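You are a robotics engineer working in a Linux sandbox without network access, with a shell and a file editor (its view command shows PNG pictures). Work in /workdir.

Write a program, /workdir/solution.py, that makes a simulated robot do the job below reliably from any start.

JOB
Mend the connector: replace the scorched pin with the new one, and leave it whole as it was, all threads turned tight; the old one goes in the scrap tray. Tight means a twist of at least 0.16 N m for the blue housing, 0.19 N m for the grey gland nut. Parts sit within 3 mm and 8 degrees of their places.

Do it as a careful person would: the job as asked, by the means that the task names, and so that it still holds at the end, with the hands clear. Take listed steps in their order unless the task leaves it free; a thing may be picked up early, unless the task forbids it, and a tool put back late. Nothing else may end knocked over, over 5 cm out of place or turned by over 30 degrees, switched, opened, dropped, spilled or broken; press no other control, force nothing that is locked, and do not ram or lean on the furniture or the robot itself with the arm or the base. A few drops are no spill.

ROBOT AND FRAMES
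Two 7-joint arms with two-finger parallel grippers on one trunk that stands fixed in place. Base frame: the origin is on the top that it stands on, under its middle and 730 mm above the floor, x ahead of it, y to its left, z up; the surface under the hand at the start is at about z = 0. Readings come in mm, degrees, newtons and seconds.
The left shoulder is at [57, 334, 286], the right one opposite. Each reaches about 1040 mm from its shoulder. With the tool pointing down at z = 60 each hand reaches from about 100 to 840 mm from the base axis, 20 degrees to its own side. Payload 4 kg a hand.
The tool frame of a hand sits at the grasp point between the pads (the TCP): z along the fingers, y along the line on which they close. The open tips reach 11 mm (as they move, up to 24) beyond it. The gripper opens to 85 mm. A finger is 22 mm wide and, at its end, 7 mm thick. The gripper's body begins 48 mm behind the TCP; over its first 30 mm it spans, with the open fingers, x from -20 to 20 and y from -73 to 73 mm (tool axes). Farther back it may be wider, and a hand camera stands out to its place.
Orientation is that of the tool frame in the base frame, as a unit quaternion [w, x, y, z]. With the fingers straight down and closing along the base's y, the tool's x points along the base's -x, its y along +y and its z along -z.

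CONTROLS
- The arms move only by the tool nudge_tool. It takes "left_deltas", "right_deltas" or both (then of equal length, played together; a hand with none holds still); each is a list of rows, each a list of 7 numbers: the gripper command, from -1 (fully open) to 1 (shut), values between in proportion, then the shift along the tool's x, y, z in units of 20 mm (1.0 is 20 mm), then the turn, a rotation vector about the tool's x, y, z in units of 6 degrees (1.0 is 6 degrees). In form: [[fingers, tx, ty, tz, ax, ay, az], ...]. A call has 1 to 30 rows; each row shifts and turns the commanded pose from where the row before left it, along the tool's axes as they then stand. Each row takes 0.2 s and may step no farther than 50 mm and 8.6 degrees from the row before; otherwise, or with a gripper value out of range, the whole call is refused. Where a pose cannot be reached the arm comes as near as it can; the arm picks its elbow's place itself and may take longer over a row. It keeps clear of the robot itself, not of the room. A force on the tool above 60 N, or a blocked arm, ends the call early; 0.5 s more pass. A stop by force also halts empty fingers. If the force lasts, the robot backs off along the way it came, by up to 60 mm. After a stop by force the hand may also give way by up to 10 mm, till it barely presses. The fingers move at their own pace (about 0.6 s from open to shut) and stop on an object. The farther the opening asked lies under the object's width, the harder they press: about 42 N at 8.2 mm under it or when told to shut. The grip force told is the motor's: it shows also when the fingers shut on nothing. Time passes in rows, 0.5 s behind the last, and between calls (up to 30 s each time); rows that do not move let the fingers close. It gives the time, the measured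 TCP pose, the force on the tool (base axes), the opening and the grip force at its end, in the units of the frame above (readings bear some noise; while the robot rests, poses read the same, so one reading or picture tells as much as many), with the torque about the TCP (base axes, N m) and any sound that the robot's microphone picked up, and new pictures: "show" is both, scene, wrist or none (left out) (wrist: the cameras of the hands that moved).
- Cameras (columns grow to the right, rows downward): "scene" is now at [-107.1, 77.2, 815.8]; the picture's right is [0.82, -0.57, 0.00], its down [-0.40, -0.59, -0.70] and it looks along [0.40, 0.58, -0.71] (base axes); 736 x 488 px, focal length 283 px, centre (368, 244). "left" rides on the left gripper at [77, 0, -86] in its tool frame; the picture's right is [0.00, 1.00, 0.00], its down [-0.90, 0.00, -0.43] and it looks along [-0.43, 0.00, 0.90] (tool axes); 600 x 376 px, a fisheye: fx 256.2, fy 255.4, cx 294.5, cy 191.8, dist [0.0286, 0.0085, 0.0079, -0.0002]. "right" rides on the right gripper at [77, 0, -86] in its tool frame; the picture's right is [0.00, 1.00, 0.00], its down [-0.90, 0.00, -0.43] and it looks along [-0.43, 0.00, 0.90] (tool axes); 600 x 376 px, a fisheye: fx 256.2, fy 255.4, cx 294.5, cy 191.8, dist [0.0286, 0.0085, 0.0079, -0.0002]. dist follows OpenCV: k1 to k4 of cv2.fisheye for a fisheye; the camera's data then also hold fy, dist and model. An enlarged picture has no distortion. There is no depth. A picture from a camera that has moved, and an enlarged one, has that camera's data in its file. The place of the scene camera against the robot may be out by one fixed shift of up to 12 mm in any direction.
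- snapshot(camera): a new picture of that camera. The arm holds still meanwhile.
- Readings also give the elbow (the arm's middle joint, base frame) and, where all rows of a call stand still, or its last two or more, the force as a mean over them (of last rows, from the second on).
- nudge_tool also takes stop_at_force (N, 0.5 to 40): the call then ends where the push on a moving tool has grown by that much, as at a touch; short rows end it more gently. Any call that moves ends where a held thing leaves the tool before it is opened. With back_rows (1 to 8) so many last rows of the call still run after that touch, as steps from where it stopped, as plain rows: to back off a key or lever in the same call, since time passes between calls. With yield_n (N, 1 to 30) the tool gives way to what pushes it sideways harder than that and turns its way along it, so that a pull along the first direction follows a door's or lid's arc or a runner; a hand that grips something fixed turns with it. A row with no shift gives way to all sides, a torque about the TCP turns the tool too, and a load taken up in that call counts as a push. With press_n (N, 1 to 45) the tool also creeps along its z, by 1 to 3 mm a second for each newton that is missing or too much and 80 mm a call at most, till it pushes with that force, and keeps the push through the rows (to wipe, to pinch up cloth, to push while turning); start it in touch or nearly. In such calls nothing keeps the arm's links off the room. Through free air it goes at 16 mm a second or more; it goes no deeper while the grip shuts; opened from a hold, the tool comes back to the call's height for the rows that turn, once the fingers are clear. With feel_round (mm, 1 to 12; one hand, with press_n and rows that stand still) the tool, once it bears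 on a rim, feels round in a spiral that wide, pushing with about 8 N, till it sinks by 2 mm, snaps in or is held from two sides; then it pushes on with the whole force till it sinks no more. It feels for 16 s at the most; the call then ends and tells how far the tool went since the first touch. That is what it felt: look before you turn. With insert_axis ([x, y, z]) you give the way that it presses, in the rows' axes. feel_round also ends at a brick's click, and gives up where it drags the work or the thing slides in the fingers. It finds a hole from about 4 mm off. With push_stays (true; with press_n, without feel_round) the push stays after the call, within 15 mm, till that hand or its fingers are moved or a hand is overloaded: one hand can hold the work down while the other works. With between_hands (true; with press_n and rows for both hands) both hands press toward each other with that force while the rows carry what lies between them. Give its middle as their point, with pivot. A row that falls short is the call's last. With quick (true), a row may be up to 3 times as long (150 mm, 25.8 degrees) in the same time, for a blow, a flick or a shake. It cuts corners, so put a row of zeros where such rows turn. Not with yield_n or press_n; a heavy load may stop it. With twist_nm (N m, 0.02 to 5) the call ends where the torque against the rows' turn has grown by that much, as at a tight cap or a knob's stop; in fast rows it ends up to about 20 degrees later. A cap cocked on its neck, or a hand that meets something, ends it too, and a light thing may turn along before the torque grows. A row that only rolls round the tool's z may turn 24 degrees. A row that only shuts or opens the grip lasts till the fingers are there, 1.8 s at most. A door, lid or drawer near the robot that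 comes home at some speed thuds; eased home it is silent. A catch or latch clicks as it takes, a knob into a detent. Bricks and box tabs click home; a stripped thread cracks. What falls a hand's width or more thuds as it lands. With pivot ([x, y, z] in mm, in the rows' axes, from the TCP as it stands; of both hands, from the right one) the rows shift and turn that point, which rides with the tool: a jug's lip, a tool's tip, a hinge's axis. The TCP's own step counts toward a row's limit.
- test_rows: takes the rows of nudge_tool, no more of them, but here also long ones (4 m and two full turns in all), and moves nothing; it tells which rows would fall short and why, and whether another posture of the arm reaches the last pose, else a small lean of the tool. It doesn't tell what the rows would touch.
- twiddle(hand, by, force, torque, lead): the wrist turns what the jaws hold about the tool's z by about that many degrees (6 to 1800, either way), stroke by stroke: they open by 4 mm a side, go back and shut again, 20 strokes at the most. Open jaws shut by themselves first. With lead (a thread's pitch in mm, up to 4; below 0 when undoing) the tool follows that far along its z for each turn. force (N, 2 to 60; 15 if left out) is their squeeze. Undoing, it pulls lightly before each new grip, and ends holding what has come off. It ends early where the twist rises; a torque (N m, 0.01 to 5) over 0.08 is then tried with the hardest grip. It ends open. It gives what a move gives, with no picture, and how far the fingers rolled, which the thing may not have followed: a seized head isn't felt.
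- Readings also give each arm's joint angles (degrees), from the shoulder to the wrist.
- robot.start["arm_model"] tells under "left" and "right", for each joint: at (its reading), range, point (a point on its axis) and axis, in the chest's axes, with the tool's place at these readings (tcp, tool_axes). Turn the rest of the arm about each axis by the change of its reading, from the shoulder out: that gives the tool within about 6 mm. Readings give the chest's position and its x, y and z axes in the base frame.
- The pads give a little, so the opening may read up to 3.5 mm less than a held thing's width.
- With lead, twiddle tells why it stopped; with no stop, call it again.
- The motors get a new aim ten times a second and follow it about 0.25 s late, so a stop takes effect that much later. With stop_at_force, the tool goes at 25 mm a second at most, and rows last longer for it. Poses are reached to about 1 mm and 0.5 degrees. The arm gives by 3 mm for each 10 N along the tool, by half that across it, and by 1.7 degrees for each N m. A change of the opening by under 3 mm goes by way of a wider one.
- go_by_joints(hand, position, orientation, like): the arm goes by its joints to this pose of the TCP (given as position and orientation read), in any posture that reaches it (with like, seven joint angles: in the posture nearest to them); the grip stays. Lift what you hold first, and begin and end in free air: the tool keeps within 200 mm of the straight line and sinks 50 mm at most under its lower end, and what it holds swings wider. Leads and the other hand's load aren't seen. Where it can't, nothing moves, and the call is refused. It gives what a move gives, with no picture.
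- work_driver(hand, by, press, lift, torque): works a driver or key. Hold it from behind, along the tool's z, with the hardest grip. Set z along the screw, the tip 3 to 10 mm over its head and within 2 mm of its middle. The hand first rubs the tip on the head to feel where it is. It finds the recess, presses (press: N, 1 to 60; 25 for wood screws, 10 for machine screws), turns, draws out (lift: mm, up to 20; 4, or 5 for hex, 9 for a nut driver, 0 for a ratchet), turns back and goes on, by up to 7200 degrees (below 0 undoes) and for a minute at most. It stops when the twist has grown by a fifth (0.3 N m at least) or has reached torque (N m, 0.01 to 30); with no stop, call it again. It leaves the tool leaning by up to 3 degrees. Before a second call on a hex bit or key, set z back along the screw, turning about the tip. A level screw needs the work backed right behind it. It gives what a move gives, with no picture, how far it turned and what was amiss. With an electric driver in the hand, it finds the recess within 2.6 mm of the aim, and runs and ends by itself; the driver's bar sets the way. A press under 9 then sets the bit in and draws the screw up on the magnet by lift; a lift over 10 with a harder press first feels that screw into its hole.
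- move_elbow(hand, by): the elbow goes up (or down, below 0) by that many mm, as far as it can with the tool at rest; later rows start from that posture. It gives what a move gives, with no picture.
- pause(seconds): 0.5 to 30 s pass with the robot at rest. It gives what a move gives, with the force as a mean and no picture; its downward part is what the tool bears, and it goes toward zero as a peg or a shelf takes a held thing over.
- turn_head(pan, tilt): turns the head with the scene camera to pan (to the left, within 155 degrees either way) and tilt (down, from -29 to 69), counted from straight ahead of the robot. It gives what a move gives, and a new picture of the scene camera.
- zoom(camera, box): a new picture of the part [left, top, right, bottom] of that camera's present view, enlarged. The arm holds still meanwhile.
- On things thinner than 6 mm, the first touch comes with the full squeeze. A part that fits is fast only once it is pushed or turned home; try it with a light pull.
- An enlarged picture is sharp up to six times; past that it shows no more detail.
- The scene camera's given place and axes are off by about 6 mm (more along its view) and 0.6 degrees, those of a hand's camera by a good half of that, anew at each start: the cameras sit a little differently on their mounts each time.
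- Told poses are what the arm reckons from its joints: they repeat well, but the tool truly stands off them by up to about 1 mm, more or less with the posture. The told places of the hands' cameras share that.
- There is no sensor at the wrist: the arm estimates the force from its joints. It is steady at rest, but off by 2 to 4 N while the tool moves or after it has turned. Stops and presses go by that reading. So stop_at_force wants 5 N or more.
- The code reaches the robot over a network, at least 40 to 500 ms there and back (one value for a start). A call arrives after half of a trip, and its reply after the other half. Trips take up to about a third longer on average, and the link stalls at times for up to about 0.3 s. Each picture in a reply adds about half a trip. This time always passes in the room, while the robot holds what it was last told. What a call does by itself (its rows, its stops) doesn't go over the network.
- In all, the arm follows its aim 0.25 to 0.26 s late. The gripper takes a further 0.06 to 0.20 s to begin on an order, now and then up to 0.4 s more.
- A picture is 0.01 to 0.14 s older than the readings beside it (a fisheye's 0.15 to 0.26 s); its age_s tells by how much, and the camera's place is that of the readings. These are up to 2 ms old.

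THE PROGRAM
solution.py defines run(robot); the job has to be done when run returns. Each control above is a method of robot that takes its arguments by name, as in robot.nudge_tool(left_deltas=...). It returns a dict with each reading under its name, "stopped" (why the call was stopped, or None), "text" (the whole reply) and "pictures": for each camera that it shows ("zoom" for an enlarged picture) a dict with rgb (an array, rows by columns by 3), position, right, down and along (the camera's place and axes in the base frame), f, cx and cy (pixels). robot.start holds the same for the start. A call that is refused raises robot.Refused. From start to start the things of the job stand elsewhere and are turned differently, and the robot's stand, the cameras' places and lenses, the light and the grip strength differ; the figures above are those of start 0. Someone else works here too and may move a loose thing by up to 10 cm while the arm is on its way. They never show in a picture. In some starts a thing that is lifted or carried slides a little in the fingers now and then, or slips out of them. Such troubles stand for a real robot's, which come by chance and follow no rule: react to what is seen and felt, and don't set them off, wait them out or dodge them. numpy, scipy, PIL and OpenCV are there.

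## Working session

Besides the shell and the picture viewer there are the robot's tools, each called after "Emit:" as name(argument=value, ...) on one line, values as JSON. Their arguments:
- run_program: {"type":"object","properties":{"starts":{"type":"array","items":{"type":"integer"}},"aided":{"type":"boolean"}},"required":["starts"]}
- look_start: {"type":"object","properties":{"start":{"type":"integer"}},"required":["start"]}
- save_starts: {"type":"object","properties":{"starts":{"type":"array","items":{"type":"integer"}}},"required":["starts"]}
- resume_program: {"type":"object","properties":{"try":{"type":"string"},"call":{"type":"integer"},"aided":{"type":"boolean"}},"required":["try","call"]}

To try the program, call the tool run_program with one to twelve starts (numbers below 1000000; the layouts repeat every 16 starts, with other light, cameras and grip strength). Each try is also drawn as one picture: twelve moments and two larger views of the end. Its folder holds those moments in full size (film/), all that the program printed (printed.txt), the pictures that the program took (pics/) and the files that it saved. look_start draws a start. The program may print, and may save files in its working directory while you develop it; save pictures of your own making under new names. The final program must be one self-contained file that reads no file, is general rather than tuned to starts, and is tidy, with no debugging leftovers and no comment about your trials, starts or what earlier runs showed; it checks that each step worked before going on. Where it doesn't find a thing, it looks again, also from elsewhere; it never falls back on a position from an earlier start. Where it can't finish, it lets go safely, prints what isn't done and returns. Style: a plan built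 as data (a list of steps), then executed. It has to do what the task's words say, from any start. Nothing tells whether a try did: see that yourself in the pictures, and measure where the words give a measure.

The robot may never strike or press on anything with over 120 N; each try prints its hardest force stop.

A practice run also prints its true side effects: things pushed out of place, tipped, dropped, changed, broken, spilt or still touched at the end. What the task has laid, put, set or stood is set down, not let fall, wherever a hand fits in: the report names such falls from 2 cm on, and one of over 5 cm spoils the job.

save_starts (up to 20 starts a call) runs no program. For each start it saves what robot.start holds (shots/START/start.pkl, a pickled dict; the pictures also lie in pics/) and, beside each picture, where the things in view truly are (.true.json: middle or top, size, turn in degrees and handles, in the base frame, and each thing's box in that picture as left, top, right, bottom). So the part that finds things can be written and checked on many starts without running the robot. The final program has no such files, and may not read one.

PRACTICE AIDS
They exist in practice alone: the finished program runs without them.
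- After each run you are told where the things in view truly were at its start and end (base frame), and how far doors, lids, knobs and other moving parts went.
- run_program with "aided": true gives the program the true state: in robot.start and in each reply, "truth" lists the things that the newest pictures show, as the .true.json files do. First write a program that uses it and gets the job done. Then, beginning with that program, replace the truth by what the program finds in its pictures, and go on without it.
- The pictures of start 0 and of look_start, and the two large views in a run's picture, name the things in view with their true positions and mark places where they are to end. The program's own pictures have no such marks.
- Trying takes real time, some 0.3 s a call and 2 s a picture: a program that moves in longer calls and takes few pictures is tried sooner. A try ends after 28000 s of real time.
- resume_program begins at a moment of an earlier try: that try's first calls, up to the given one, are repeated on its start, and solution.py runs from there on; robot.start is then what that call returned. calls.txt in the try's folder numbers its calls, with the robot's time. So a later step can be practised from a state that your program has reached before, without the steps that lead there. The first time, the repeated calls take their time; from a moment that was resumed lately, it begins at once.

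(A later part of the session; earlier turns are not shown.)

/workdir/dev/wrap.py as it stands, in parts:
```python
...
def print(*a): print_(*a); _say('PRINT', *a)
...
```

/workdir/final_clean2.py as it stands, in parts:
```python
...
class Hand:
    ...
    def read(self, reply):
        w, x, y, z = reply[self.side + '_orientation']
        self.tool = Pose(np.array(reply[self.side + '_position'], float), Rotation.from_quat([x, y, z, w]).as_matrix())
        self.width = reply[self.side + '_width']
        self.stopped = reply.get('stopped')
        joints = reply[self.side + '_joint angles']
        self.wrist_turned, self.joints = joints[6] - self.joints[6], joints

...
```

View /workdir/tmp/s72.png

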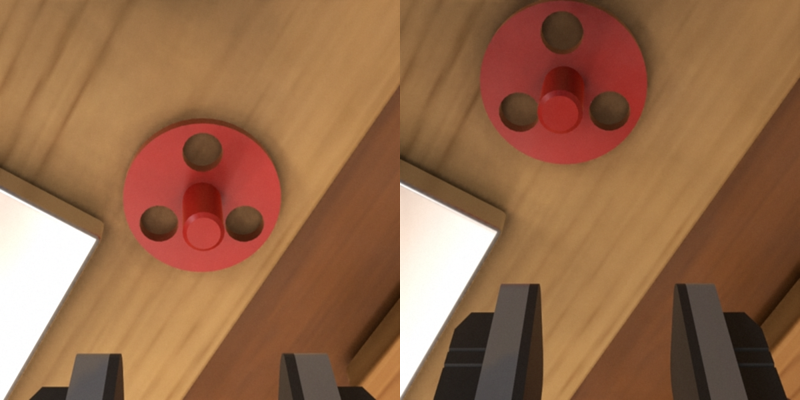

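Emit:
run_program(starts=[78,79,80,81,82,83,84,85,86,87,88,89])

```text
start 78: the program ran to its end; ended at 655 s after 265 calls; force stops 0; side effects: none; picture: runs/051_start78/film.png
truly, at the start (base frame, mm): new pin middle [389.0, 460.0, 43.0], turned -135.0 degrees; blue shroud middle [435.0, 583.0, 49.0], turned -135.0 degrees; blue housing middle [435.0, 583.0, 105.0], turned -135.0 degrees; grey gland nut middle [435.0, 583.0, 143.0], turned -135.0 degrees; scrap top [286.0, 506.0, 14.0], turned -135.0 degrees; switch bar leaflet middle [548.0, -68.0, 133.0], turned -135.0 degrees; grey back box middle [382.0, 99.0, 13.0], turned -135.0 degrees; white face plate middle [368.0, -43.0, 15.0], turned -135.0 degrees; frame rest middle [445.0, 35.0, 5.0], turned -135.0 degrees; cream dimmer knob middle [283.0, -35.0, 8.0], turned -135.0 degrees; black grid middle [523.0, 113.0, 15.0], turned -135.0 degrees; red rocker middle [244.0, 3.0, 6.0], turned -135.0 degrees; scrap tray middle [286.0, 506.0, 21.0], turned -135.0 degrees; steel holder middle [435.0, 583.0, 28.0], turned -135.0 degrees; blue switch module middle [453.0, 368.0, 13.0], turned -135.0 degrees; orange lens middle [240.0, -78.0, 7.0], turned -135.0 degrees
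truly, at the end (base frame, mm): new pin middle [439.0, 595.0, 63.0], turned -139.0 degrees; blue pin middle [422.0, 580.0, 63.0], turned -139.0 degrees; green pin middle [443.0, 573.0, 63.0], turned -139.0 degrees; red pin keeper middle [435.0, 582.0, 92.0], turned -140.0 degrees; black cord clamp middle [435.0, 582.0, 119.0], turned -139.0 degrees; blue shroud middle [435.0, 583.0, 49.0], turned -139.0 degrees; blue housing middle [435.0, 583.0, 105.0], turned 151.0 degrees; grey gland nut middle [435.0, 583.0, 143.0], turned 151.0 degrees; scorched pin middle [285.0, 505.0, 19.0], turned 161.0 degrees; scrap top [285.0, 503.0, 14.0], turned -135.0 degrees; steel holder middle [435.0, 583.0, 28.0], turned -139.0 degrees; repair work board middle [435.0, 583.0, 20.0], turned -135.0 degrees; black skirt ring middle [545.0, 467.0, 14.0], turned -135.0 degrees; scrap tray middle [285.0, 503.0, 21.0], turned -135.0 degrees; brass lamp shell middle [495.0, 417.0, 13.0], turned -135.0 degrees; blue switch module middle [453.0, 368.0, 13.0], turned -135.0 degrees
The connector is mended and the scorched pin lies in the scrap tray.

start 79: the program ran to its end; ended at 504 s after 255 calls; force stops 0; side effects: none; picture: runs/051_start79/film.png
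truly, at the start (base frame, mm): new pin middle [354.0, 424.0, 43.0], turned -135.0 degrees; blue shroud middle [399.0, 548.0, 49.0], turned -135.0 degrees; blue housing middle [400.0, 548.0, 105.0], turned -135.0 degrees; grey gland nut middle [400.0, 548.0, 143.0], turned -135.0 degrees; scrap top [251.0, 470.0, 14.0], turned -135.0 degrees; grey back box middle [346.0, 64.0, 13.0], turned -135.0 degrees; switch bar leaflet middle [513.0, -103.0, 133.0], turned -135.0 degrees; frame rest middle [410.0, 0.0, 5.0], turned -135.0 degrees; black grid middle [488.0, 78.0, 15.0], turned -135.0 degrees; white face plate middle [332.0, -78.0, 15.0], turned -135.0 degrees; red switch module middle [481.0, 184.0, 13.0], turned -135.0 degrees; grey dimmer module middle [428.0, 237.0, 14.0], turned -135.0 degrees; cream dimmer knob middle [247.0, -71.0, 8.0], turned -135.0 degrees; red rocker middle [209.0, -32.0, 6.0], turned -135.0 degrees; steel holder middle [400.0, 548.0, 28.0], turned -135.0 degrees; white outlet module middle [523.0, 226.0, 11.0], turned -135.0 degrees
truly, at the end (base frame, mm): new pin middle [404.0, 559.0, 63.0], turned -137.0 degrees; blue pin middle [388.0, 544.0, 63.0], turned -139.0 degrees; green pin middle [409.0, 538.0, 63.0], turned -137.0 degrees; black cord clamp middle [402.0, 546.0, 119.0], turned -136.0 degrees; blue shroud middle [400.0, 547.0, 49.0], turned -137.0 degrees; blue housing middle [400.0, 547.0, 105.0], turned 153.0 degrees; grey gland nut middle [400.0, 547.0, 143.0], turned 153.0 degrees; scorched pin middle [252.0, 470.0, 19.0], turned 147.0 degrees; scrap top [251.0, 469.0, 14.0], turned -135.0 degrees; steel holder middle [400.0, 547.0, 28.0], turned -137.0 degrees; repair work board middle [400.0, 547.0, 20.0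], turned -135.0 degrees; grey back box middle [346.0, 64.0, 13.0], turned -135.0 degrees; switch bar leaflet middle [513.0, -103.0, 133.0], turned -135.0 degrees; frame rest middle [410.0, 0.0, 5.0], turned -135.0 degrees; black grid middle [488.0, 78.0, 15.0], turned -135.0 degrees; black skirt ring middle [509.0, 431.0, 14.0], turned -135.0 degrees
The connector is mended and the scorched pin lies in the scrap tray.

start 80: the program ran to its end; ended at 555 s after 258 calls; force stops 0; side effects: none; picture: runs/051_start80/film.png
truly, at the start (base frame, mm): new pin middle [354.0, 495.0, 43.0], turned -135.0 degrees; blue shroud middle [399.0, 619.0, 49.0], turned -135.0 degrees; blue housing middle [400.0, 619.0, 105.0], turned -135.0 degrees; grey gland nut middle [400.0, 619.0, 143.0], turned -135.0 degrees; scrap top [251.0, 541.0, 14.0], turned -135.0 degrees; switch bar leaflet middle [513.0, -32.0, 133.0], turned -135.0 degrees; white face plate middle [332.0, -7.0, 15.0], turned -135.0 degrees; frame rest middle [410.0, 71.0, 5.0], turned -135.0 degrees; grey back box middle [347.0, 134.0, 13.0], turned -135.0 degrees; cream dimmer knob middle [247.0, 0.0, 8.0], turned -135.0 degrees; black grid middle [488.0, 148.0, 15.0], turned -135.0 degrees; red rocker middle [209.0, 39.0, 6.0], turned -135.0 degrees; scrap tray middle [251.0, 541.0, 21.0], turned -135.0 degrees; orange lens middle [205.0, -42.0, 7.0], turned -135.0 degrees; blue rocker middle [166.0, -4.0, 6.0], turned -135.0 degrees; red switch module middle [481.0, 254.0, 13.0], turned -135.0 degrees
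truly, at the end (base frame, mm): new pin middle [403.0, 632.0, 63.0], turned -138.0 degrees; blue pin middle [386.0, 617.0, 63.0], turned -138.0 degrees; green pin middle [408.0, 610.0, 63.0], turned -138.0 degrees; red pin keeper middle [399.0, 620.0, 92.0], turned -139.0 degrees; black cord clamp middle [398.0, 620.0, 119.0], turned -158.0 degrees; blue shroud middle [399.0, 620.0, 49.0], turned -138.0 degrees; blue housing middle [399.0, 619.0, 105.0], turned 151.0 degrees; grey gland nut middle [399.0, 619.0, 143.0], turned 151.0 degrees; scorched pin middle [251.0, 543.0, 19.0], turned 150.0 degrees; scrap top [251.0, 541.0, 14.0], turned -135.0 degrees; switch bar leaflet middle [513.0, -32.0, 133.0], turned -135.0 degrees; steel holder middle [399.0, 619.0, 28.0], turned -138.0 degrees; white face plate middle [332.0, -7.0, 15.0], turned -135.0 degrees; repair work board middle [399.0, 619.0, 20.0], turned -135.0 degrees; frame rest middle [410.0, 71.0, 5.0], turned -135.0 degrees; grey back box middle [347.0, 134.0, 13.0], turned -135.0 degrees
The connector is mended and the scorched pin lies in the scrap tray.

start 81: the program ran to its end; ended at 543 s after 264 calls; force stops 0; side effects: none; picture: runs/051_start81/film.png
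truly, at the start (base frame, mm): new pin middle [354.0, 424.0, 43.0], turned -135.0 degrees; black cord clamp middle [400.0, 548.0, 119.0], turned -135.0 degrees; blue shroud middle [399.0, 548.0, 49.0], turned -135.0 degrees; blue housing middle [400.0, 548.0, 105.0], turned -135.0 degrees; grey gland nut middle [400.0, 548.0, 143.0], turned -135.0 degrees; scrap top [251.0, 470.0, 14.0], turned -135.0 degrees; switch bar leaflet middle [513.0, -103.0, 133.0], turned -135.0 degrees; grey back box middle [346.0, 64.0, 13.0], turned -135.0 degrees; frame rest middle [410.0, 0.0, 5.0], turned -135.0 degrees; black grid middle [488.0, 78.0, 15.0], turned -135.0 degrees; white face plate middle [332.0, -78.0, 15.0], turned -135.0 degrees; cream dimmer knob middle [247.0, -71.0, 8.0], turned -135.0 degrees; red switch module middle [481.0, 184.0, 13.0], turned -135.0 degrees; red rocker middle [209.0, -32.0, 6.0], turned -135.0 degrees; steel holder middle [400.0, 548.0, 28.0], turned -135.0 degrees; grey dimmer module middle [428.0, 237.0, 14.0], turned -135.0 degrees
truly, at the end (base frame, mm): new pin middle [405.0, 560.0, 63.0], turned -138.0 degrees; blue pin middle [388.0, 545.0, 63.0], turned -136.0 degrees; green pin middle [409.0, 538.0, 63.0], turned -138.0 degrees; black cord clamp middle [402.0, 548.0, 119.0], turned -138.0 degrees; blue shroud middle [400.0, 548.0, 49.0], turned -138.0 degrees; blue housing middle [401.0, 548.0, 105.0], turned 151.0 degrees; grey gland nut middle [401.0, 548.0, 143.0], turned 151.0 degrees; scorched pin middle [254.0, 470.0, 19.0], turned 149.0 degrees; scrap top [252.0, 469.0, 14.0], turned -135.0 degrees; steel holder middle [401.0, 548.0, 28.0], turned -138.0 degrees; repair work board middle [400.0, 548.0, 20.0],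 turned -135.0 degrees; switch bar leaflet middle [513.0, -103.0, 133.0], turned -135.0 degrees; grey back box middle [346.0, 64.0, 13.0], turned -135.0 degrees; frame rest middle [410.0, 0.0, 5.0], turned -135.0 degrees; black skirt ring middle [509.0, 431.0, 14.0], turned -135.0 degrees; black grid middle [488.0, 78.0, 15.0], turned -135.0 degrees
The connector is mended and the scorched pin lies in the scrap tray.

start 82: the program ran to its end; ended at 548 s after 253 calls; force stops 0; side effects: none; picture: runs/051_start82/film.png
truly, at the start (base frame, mm): new pin middle [354.0, 495.0, 43.0], turned -135.0 degrees; black cord clamp middle [400.0, 619.0, 119.0], turned -135.0 degrees; blue shroud middle [399.0, 619.0, 49.0], turned -135.0 degrees; blue housing middle [400.0, 619.0, 105.0], turned -135.0 degrees; grey gland nut middle [400.0, 619.0, 143.0], turned -135.0 degrees; scrap top [251.0, 541.0, 14.0], turned -135.0 degrees; switch bar leaflet middle [513.0, -32.0, 133.0], turned -135.0 degrees; steel holder middle [400.0, 619.0, 28.0], turned -135.0 degrees; black skirt ring middle [509.0, 502.0, 14.0], turned -135.0 degrees; brass lamp shell middle [460.0, 452.0, 13.0], turned -135.0 degrees; repair work board middle [400.0, 619.0, 20.0], turned -135.0 degrees; blue switch module middle [417.0, 403.0, 13.0], turned -135.0 degrees; white face plate middle [332.0, -7.0, 15.0], turned -135.0 degrees; frame rest middle [410.0, 71.0, 5.0], turned -135.0 degrees; scrap tray middle [251.0, 541.0, 21.0], turned -135.0 degrees; black skirt ring middle [562.0, 449.0, 14.0], turned -135.0 degrees
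truly, at the end (base frame, mm): new pin middle [403.0, 633.0, 63.0], turned -137.0 degrees; blue pin middle [388.0, 617.0, 63.0], turned -134.0 degrees; green pin middle [409.0, 611.0, 63.0], turned -136.0 degrees; red pin keeper middle [400.0, 621.0, 92.0], turned -136.0 degrees; black cord clamp middle [401.0, 621.0, 119.0], turned -142.0 degrees; blue shroud middle [400.0, 620.0, 49.0], turned -135.0 degrees; blue housing middle [400.0, 619.0, 105.0], turned 155.0 degrees; grey gland nut middle [400.0, 619.0, 143.0], turned 155.0 degrees; scorched pin middle [255.0, 546.0, 19.0], turned 146.0 degrees; scrap top [251.0, 541.0, 14.0], turned -135.0 degrees; steel holder middle [400.0, 619.0, 28.0], turned -135.0 degrees; repair work board middle [400.0, 619.0, 20.0], turned -135.0 degrees; switch bar leaflet middle [513.0, -32.0, 133.0], turned -135.0 degrees; black skirt ring middle [509.0, 502.0, 14.0], turned -135.0 degrees; scrap tray middle [251.0, 541.0, 21.0], turned -135.0 degrees; white face plate middle [332.0, -7.0, 15.0], turned -135.0 degrees
The connector is mended and the scorched pin lies in the scrap tray.

start 83: the program ran to its end; ended at 522 s after 270 calls; force stops 0; side effects: none; picture: runs/051_start83/film.png
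truly, at the start (base frame, mm): new pin middle [354.0, 424.0, 43.0], turned -135.0 degrees; black cord clamp middle [400.0, 548.0, 119.0], turned -135.0 degrees; blue shroud middle [399.0, 548.0, 49.0], turned -135.0 degrees; blue housing middle [400.0, 548.0, 105.0], turned -135.0 degrees; grey gland nut middle [400.0, 548.0, 143.0], turned -135.0 degrees; scrap top [251.0, 470.0, 14.0], turned -135.0 degrees; switch bar leaflet middle [513.0, -103.0, 133.0], turned -135.0 degrees; grey back box middle [346.0, 64.0, 13.0], turned -135.0 degrees; frame rest middle [410.0, 0.0, 5.0], turned -135.0 degrees; white face plate middle [332.0, -78.0, 15.0], turned -135.0 degrees; black grid middle [488.0, 78.0, 15.0], turned -135.0 degrees; cream dimmer knob middle [247.0, -71.0, 8.0], turned -135.0 degrees; red rocker middle [209.0, -32.0, 6.0], turned -135.0 degrees; red switch module middle [481.0, 184.0, 13.0], turned -135.0 degrees; grey dimmer module middle [428.0, 237.0, 14.0], turned -135.0 degrees; orange lens middle [205.0, -113.0, 7.0], turned -135.0 degrees
truly, at the end (base frame, mm): new pin middle [402.0, 560.0, 63.0], turned -136.0 degrees; blue pin middle [386.0, 545.0, 63.0], turned -135.0 degrees; green pin middle [407.0, 539.0, 63.0], turned -135.0 degrees; white liner middle [398.0, 548.0, 98.0], turned -149.0 degrees; black cord clamp middle [398.0, 548.0, 119.0], turned -149.0 degrees; blue shroud middle [399.0, 548.0, 49.0], turned -136.0 degrees; blue housing middle [399.0, 548.0, 105.0], turned 154.0 degrees; grey gland nut middle [399.0, 548.0, 143.0], turned 154.0 degrees; scorched pin middle [248.0, 470.0, 19.0], turned 158.0 degrees; scrap top [250.0, 469.0, 14.0], turned -135.0 degrees; steel holder middle [399.0, 548.0, 28.0], turned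 -136.0 degrees; switch bar leaflet middle [513.0, -103.0, 133.0], turned -135.0 degrees; grey back box middle [346.0, 64.0, 13.0], turned -135.0 degrees; repair work board middle [399.0, 548.0, 20.0], turned -135.0 degrees; frame rest middle [410.0, 0.0, 5.0], turned -135.0 degrees; white face plate middle [332.0, -78.0, 15.0], turned -135.0 degrees
The connector is mended and the scorched pin lies in the scrap tray.

start 84: the program ran to its end; ended at 518 s after 254 calls; force stops 0; side effects: none; picture: runs/051_start84/film.png
truly, at the start (base frame, mm): new pin middle [354.0, 424.0, 43.0], turned -135.0 degrees; blue shroud middle [399.0, 548.0, 49.0], turned -135.0 degrees; blue housing middle [400.0, 548.0, 105.0], turned -135.0 degrees; grey gland nut middle [400.0, 548.0, 143.0], turned -135.0 degrees; scrap top [251.0, 470.0, 14.0], turned -135.0 degrees; switch bar leaflet middle [513.0, -103.0, 133.0], turned -135.0 degrees; grey back box middle [346.0, 64.0, 13.0], turned -135.0 degrees; frame rest middle [410.0, 0.0, 5.0], turned -135.0 degrees; black grid middle [488.0, 78.0, 15.0], turned -135.0 degrees; white face plate middle [332.0, -78.0, 15.0], turned -135.0 degrees; steel holder middle [400.0, 548.0, 28.0], turned -135.0 degrees; red switch module middle [481.0, 184.0, 13.0], turned -135.0 degrees; cream dimmer knob middle [247.0, -71.0, 8.0], turned -135.0 degrees; scrap tray middle [251.0, 470.0, 21.0], turned -135.0 degrees; repair work board middle [400.0, 548.0, 20.0], turned -135.0 degrees; red rocker middle [209.0, -32.0, 6.0], turned -135.0 degrees
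truly, at the end (base frame, mm): new pin middle [404.0, 561.0, 63.0], turned -143.0 degrees; blue pin middle [386.0, 548.0, 63.0], turned -143.0 degrees; green pin middle [406.0, 539.0, 63.0], turned -143.0 degrees; red pin keeper middle [399.0, 550.0, 92.0], turned -143.0 degrees; black cord clamp middle [399.0, 550.0, 119.0], turned -142.0 degrees; blue shroud middle [399.0, 549.0, 49.0], turned -143.0 degrees; blue housing middle [399.0, 549.0, 105.0], turned 148.0 degrees; grey gland nut middle [399.0, 549.0, 143.0], turned 148.0 degrees; scorched pin middle [253.0, 473.0, 19.0], turned 153.0 degrees; scrap top [251.0, 469.0, 14.0], turned -135.0 degrees; steel holder middle [399.0, 549.0, 28.0], turned -143.0 degrees; repair work board middle [400.0, 548.0, 20.0], turned -135.0 degrees; black skirt ring middle [509.0, 431.0, 14.0], turned -135.0 degrees; scrap tray middle [251.0, 469.0, 21.0], turned -135.0 degrees; brass lamp shell middle [460.0, 382.0, 13.0], turned -135.0 degrees; switch bar leaflet middle [513.0, -103.0, 133.0], turned -135.0 degrees
The connector is mended and the scorched pin lies in the scrap tray.

start 85: the program ran to its end; ended at 631 s after 261 calls; force stops 0; side effects: none; picture: runs/051_start85/film.png
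truly, at the start (base frame, mm): new pin middle [354.0, 424.0, 43.0], turned -135.0 degrees; black cord clamp middle [400.0, 548.0, 119.0], turned -135.0 degrees; blue shroud middle [399.0, 548.0, 49.0], turned -135.0 degrees; blue housing middle [400.0, 548.0, 105.0], turned -135.0 degrees; grey gland nut middle [400.0, 548.0, 143.0], turned -135.0 degrees; scrap top [251.0, 470.0, 14.0], turned -135.0 degrees; grey back box middle [346.0, 64.0, 13.0], turned -135.0 degrees; frame rest middle [410.0, 0.0, 5.0], turned -135.0 degrees; black grid middle [488.0, 78.0, 15.0], turned -135.0 degrees; switch bar leaflet middle [513.0, -103.0, 133.0], turned -135.0 degrees; white face plate middle [332.0, -78.0, 15.0], turned -135.0 degrees; red switch module middle [481.0, 184.0, 13.0], turned -135.0 degrees; grey dimmer module middle [428.0, 237.0, 14.0], turned -135.0 degrees; black skirt ring middle [509.0, 431.0, 14.0], turned -135.0 degrees; cream dimmer knob middle [247.0, -71.0, 8.0], turned -135.0 degrees; steel holder middle [400.0, 548.0, 28.0], turned -135.0 degrees
truly, at the end (base frame, mm): new pin middle [404.0, 559.0, 63.0], turned -139.0 degrees; black cord clamp middle [401.0, 546.0, 119.0], turned -144.0 degrees; blue shroud middle [400.0, 548.0, 49.0], turned -139.0 degrees; blue housing middle [400.0, 547.0, 105.0], turned 154.0 degrees; grey gland nut middle [400.0, 547.0, 143.0], turned 154.0 degrees; scorched pin middle [258.0, 464.0, 19.0], turned -42.0 degrees; scrap top [250.0, 468.0, 14.0], turned -135.0 degrees; steel holder middle [400.0, 547.0, 28.0], turned -139.0 degrees; grey back box middle [346.0, 64.0, 13.0], turned -135.0 degrees; repair work board middle [400.0, 547.0, 20.0], turned -135.0 degrees; frame rest middle [410.0, 0.0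, 5.0], turned -135.0 degrees; black grid middle [488.0, 78.0, 15.0], turned -135.0 degrees; switch bar leaflet middle [513.0, -103.0, 133.0], turned -135.0 degrees; white face plate middle [332.0, -78.0, 15.0], turned -135.0 degrees; red switch module middle [481.0, 184.0, 13.0], turned -135.0 degrees; black skirt ring middle [509.0, 431.0, 14.0], turned -135.0 degrees
The connector is mended and the scorched pin lies in the scrap tray.

start 86: the program ran to its end; ended at 530 s after 248 calls; force stops 0; side effects: none; picture: runs/051_start86/film.png
truly, at the start (base frame, mm): new pin middle [354.0, 424.0, 43.0], turned -135.0 degrees; black cord clamp middle [400.0, 548.0, 119.0], turned -135.0 degrees; blue shroud middle [399.0, 548.0, 49.0], turned -135.0 degrees; blue housing middle [400.0, 548.0, 105.0], turned -135.0 degrees; grey gland nut middle [400.0, 548.0, 143.0], turned -135.0 degrees; scrap top [251.0, 470.0, 14.0], turned -135.0 degrees; switch bar leaflet middle [513.0, -103.0, 133.0], turned -135.0 degrees; grey back box middle [346.0, 64.0, 13.0], turned -135.0 degrees; frame rest middle [410.0, 0.0, 5.0], turned -135.0 degrees; white face plate middle [332.0, -78.0, 15.0], turned -135.0 degrees; black grid middle [488.0, 78.0, 15.0], turned -135.0 degrees; cream dimmer knob middle [247.0, -71.0, 8.0], turned -135.0 degrees; steel holder middle [400.0, 548.0, 28.0], turned -135.0 degrees; red rocker middle [209.0, -32.0, 6.0], turned -135.0 degrees; red switch module middle [481.0, 184.0, 13.0], turned -135.0 degrees; repair work board middle [400.0, 548.0, 20.0], turned -135.0 degrees
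truly, at the end (base frame, mm): new pin middle [405.0, 561.0, 63.0], turned -139.0 degrees; blue pin middle [388.0, 546.0, 63.0], turned -139.0 degrees; green pin middle [409.0, 539.0, 63.0], turned -139.0 degrees; black cord clamp middle [402.0, 549.0, 119.0], turned -138.0 degrees; blue shroud middle [400.0, 549.0, 49.0], turned -139.0 degrees; blue housing middle [400.0, 548.0, 105.0], turned 151.0 degrees; grey gland nut middle [400.0, 548.0, 143.0], turned 151.0 degrees; scorched pin middle [254.0, 473.0, 19.0], turned 150.0 degrees; scrap top [251.0, 470.0, 14.0], turned -135.0 degrees; steel holder middle [400.0, 548.0, 28.0], turned -139.0 degrees; repair work board middle [400.0, 548.0, 20.0], turned -135.0 degrees; switch bar leaflet middle [513.0, -103.0, 133.0], turned -135.0 degrees; grey back box middle [346.0, 64.0, 13.0], turned -135.0 degrees; frame rest middle [410.0, 0.0, 5.0], turned -135.0 degrees; black skirt ring middle [509.0, 431.0, 14.0], turned -135.0 degrees; white face plate middle [332.0, -78.0, 15.0], turned -135.0 degrees
The connector is mended and the scorched pin lies in the scrap tray.

start 87: the program ran to its end; ended at 518 s after 255 calls; force stops 0; side effects: none; picture: runs/051_start87/film.png
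truly, at the start (base frame, mm): new pin middle [354.0, 424.0, 43.0], turned -135.0 degrees; black cord clamp middle [400.0, 548.0, 119.0], turned -135.0 degrees; blue shroud middle [399.0, 548.0, 49.0], turned -135.0 degrees; blue housing middle [400.0, 548.0, 105.0], turned -135.0 degrees; grey gland nut middle [400.0, 548.0, 143.0], turned -135.0 degrees; scrap top [251.0, 470.0, 14.0], turned -135.0 degrees; switch bar leaflet middle [513.0, -103.0, 133.0], turned -135.0 degrees; grey back box middle [346.0, 64.0, 13.0], turned -135.0 degrees; frame rest middle [410.0, 0.0, 5.0], turned -135.0 degrees; steel holder middle [400.0, 548.0, 28.0], turned -135.0 degrees; black grid middle [488.0, 78.0, 15.0], turned -135.0 degrees; white face plate middle [332.0, -78.0, 15.0], turned -135.0 degrees; repair work board middle [400.0, 548.0, 20.0], turned -135.0 degrees; black skirt ring middle [509.0, 431.0, 14.0], turned -135.0 degrees; brass lamp shell middle [460.0, 382.0, 13.0], turned -135.0 degrees; blue switch module middle [417.0, 332.0, 13.0], turned -135.0 degrees
truly, at the end (base frame, mm): new pin middle [403.0, 559.0, 63.0], turned -140.0 degrees; blue pin middle [386.0, 545.0, 63.0], turned -140.0 degrees; green pin middle [407.0, 537.0, 63.0], turned -142.0 degrees; white liner middle [398.0, 547.0, 98.0], turned -139.0 degrees; black cord clamp middle [398.0, 547.0, 119.0], turned -139.0 degrees; blue shroud middle [399.0, 548.0, 49.0], turned -140.0 degrees; blue housing middle [399.0, 547.0, 105.0], turned 151.0 degrees; grey gland nut middle [399.0, 547.0, 143.0], turned 151.0 degrees; scorched pin middle [249.0, 472.0, 19.0], turned 145.0 degrees; scrap top [250.0, 469.0, 14.0], turned -135.0 degrees; steel holder middle [399.0, 547.0, 28.0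], turned -140.0 degrees; repair work board middle [399.0, 547.0, 20.0], turned -135.0 degrees; black skirt ring middle [509.0, 431.0, 14.0], turned -135.0 degrees; scrap tray middle [250.0, 469.0, 21.0], turned -135.0 degrees; brass lamp shell middle [460.0, 382.0, 13.0], turned -135.0 degrees; switch bar leaflet middle [513.0, -103.0, 133.0], turned -135.0 degrees
The connector is mended and the scorched pin lies in the scrap tray.

start 88: the program ran to its end; ended at 501 s after 246 calls; force stops 0; side effects: none; picture: runs/051_start88/film.png
truly, at the start (base frame, mm): new pin middle [354.0, 424.0, 43.0], turned -135.0 degrees; black cord clamp middle [400.0, 548.0, 119.0], turned -135.0 degrees; blue shroud middle [399.0, 548.0, 49.0], turned -135.0 degrees; blue housing middle [400.0, 548.0, 105.0], turned -135.0 degrees; grey gland nut middle [400.0, 548.0, 143.0], turned -135.0 degrees; scrap top [251.0, 470.0, 14.0], turned -135.0 degrees; switch bar leaflet middle [513.0, -103.0, 133.0], turned -135.0 degrees; steel holder middle [400.0, 548.0, 28.0], turned -135.0 degrees; grey back box middle [346.0, 64.0, 13.0], turned -135.0 degrees; frame rest middle [410.0, 0.0, 5.0], turned -135.0 degrees; white face plate middle [332.0, -78.0, 15.0], turned -135.0 degrees; black grid middle [488.0, 78.0, 15.0], turned -135.0 degrees; repair work board middle [400.0, 548.0, 20.0], turned -135.0 degrees; cream dimmer knob middle [247.0, -71.0, 8.0], turned -135.0 degrees; black skirt ring middle [509.0, 431.0, 14.0], turned -135.0 degrees; red rocker middle [209.0, -32.0, 6.0], turned -135.0 degrees
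truly, at the end (base frame, mm): new pin middle [404.0, 562.0, 63.0], turned -139.0 degrees; blue pin middle [388.0, 547.0, 63.0], turned -138.0 degrees; green pin middle [409.0, 540.0, 63.0], turned -139.0 degrees; red pin keeper middle [400.0, 550.0, 92.0], turned -137.0 degrees; black cord clamp middle [401.0, 551.0, 119.0], turned -138.0 degrees; blue shroud middle [400.0, 549.0, 49.0], turned -139.0 degrees; blue housing middle [400.0, 549.0, 105.0], turned 151.0 degrees; grey gland nut middle [400.0, 549.0, 143.0], turned 151.0 degrees; scorched pin middle [253.0, 474.0, 19.0], turned 149.0 degrees; scrap top [251.0, 470.0, 14.0], turned -135.0 degrees; steel holder middle [400.0, 549.0, 28.0], turned -139.0 degrees; repair work board middle [400.0, 548.0, 20.0], turned -135.0 degrees; switch bar leaflet middle [513.0, -103.0, 133.0], turned -135.0 degrees; black skirt ring middle [509.0, 431.0, 14.0], turned -135.0 degrees; grey back box middle [346.0, 64.0, 13.0], turned -135.0 degrees; scrap tray middle [251.0, 470.0, 21.0], turned -135.0 degrees
The connector is mended and the scorched pin lies in the scrap tray.

start 89: the program ran to its end; ended at 546 s after 264 calls; force stops 0; side effects: none; picture: runs/051_start89/film.png
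truly, at the start (base frame, mm): new pin middle [354.0, 424.0, 43.0], turned -135.0 degrees; black cord clamp middle [400.0, 548.0, 119.0], turned -135.0 degrees; blue shroud middle [399.0, 548.0, 49.0], turned -135.0 degrees; blue housing middle [400.0, 548.0, 105.0], turned -135.0 degrees; grey gland nut middle [400.0, 548.0, 143.0], turned -135.0 degrees; scrap top [259.0, 457.0, 14.0], turned 0.0 degrees; steel holder middle [400.0, 548.0, 28.0], turned -135.0 degrees; repair work board middle [400.0, 548.0, 20.0], turned -135.0 degrees; black skirt ring middle [509.0, 431.0, 14.0], turned -135.0 degrees; brass lamp shell middle [460.0, 382.0, 13.0], turned -135.0 degrees; scrap tray middle [259.0, 457.0, 21.0], turned 0.0 degrees; blue switch module middle [417.0, 332.0, 13.0], turned -135.0 degrees; switch bar leaflet middle [513.0, -103.0, 133.0], turned -135.0 degrees; black skirt ring middle [562.0, 378.0, 14.0], turned -135.0 degrees; brass lamp shell middle [513.0, 329.0, 13.0], turned -135.0 degrees; white outlet module middle [375.0, 290.0, 11.0], turned -135.0 degrees
truly, at the end (base frame, mm): new pin middle [403.0, 559.0, 63.0], turned -137.0 degrees; blue pin middle [386.0, 544.0, 63.0], turned -137.0 degrees; green pin middle [408.0, 538.0, 63.0], turned -138.0 degrees; red pin keeper middle [399.0, 546.0, 92.0], turned -138.0 degrees; black cord clamp middle [398.0, 547.0, 119.0], turned -138.0 degrees; blue shroud middle [399.0, 548.0, 49.0], turned -138.0 degrees; blue housing middle [399.0, 548.0, 105.0], turned 154.0 degrees; grey gland nut middle [399.0, 548.0, 143.0], turned 154.0 degrees; scorched pin middle [257.0, 458.0, 19.0], turned 100.0 degrees; scrap top [258.0, 456.0, 14.0], turned 0.0 degrees; steel holder middle [399.0, 548.0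, 28.0], turned -138.0 degrees; repair work board middle [399.0, 547.0, 20.0], turned -135.0 degrees; black skirt ring middle [509.0, 431.0, 14.0], turned -135.0 degrees; scrap tray middle [258.0, 456.0, 21.0], turned 0.0 degrees; brass lamp shell middle [460.0, 382.0, 13.0], turned -135.0 degrees; switch bar leaflet middle [513.0, -103.0, 133.0], turned -135.0 degrees
The connector is mended and the scorched pin lies in the scrap tray.
```

```bash
cd /workdir && cmp solution.py final_clean2.py && echo same && wc -l solution.py && python3 -c "import ast;ast.parse(open('solution.py').read());print('parses')" && grep -nE "open\(|pickle|truth|imwrite|\.save\(" solution.py | head
```

```text
same
1585 solution.py
parses
```

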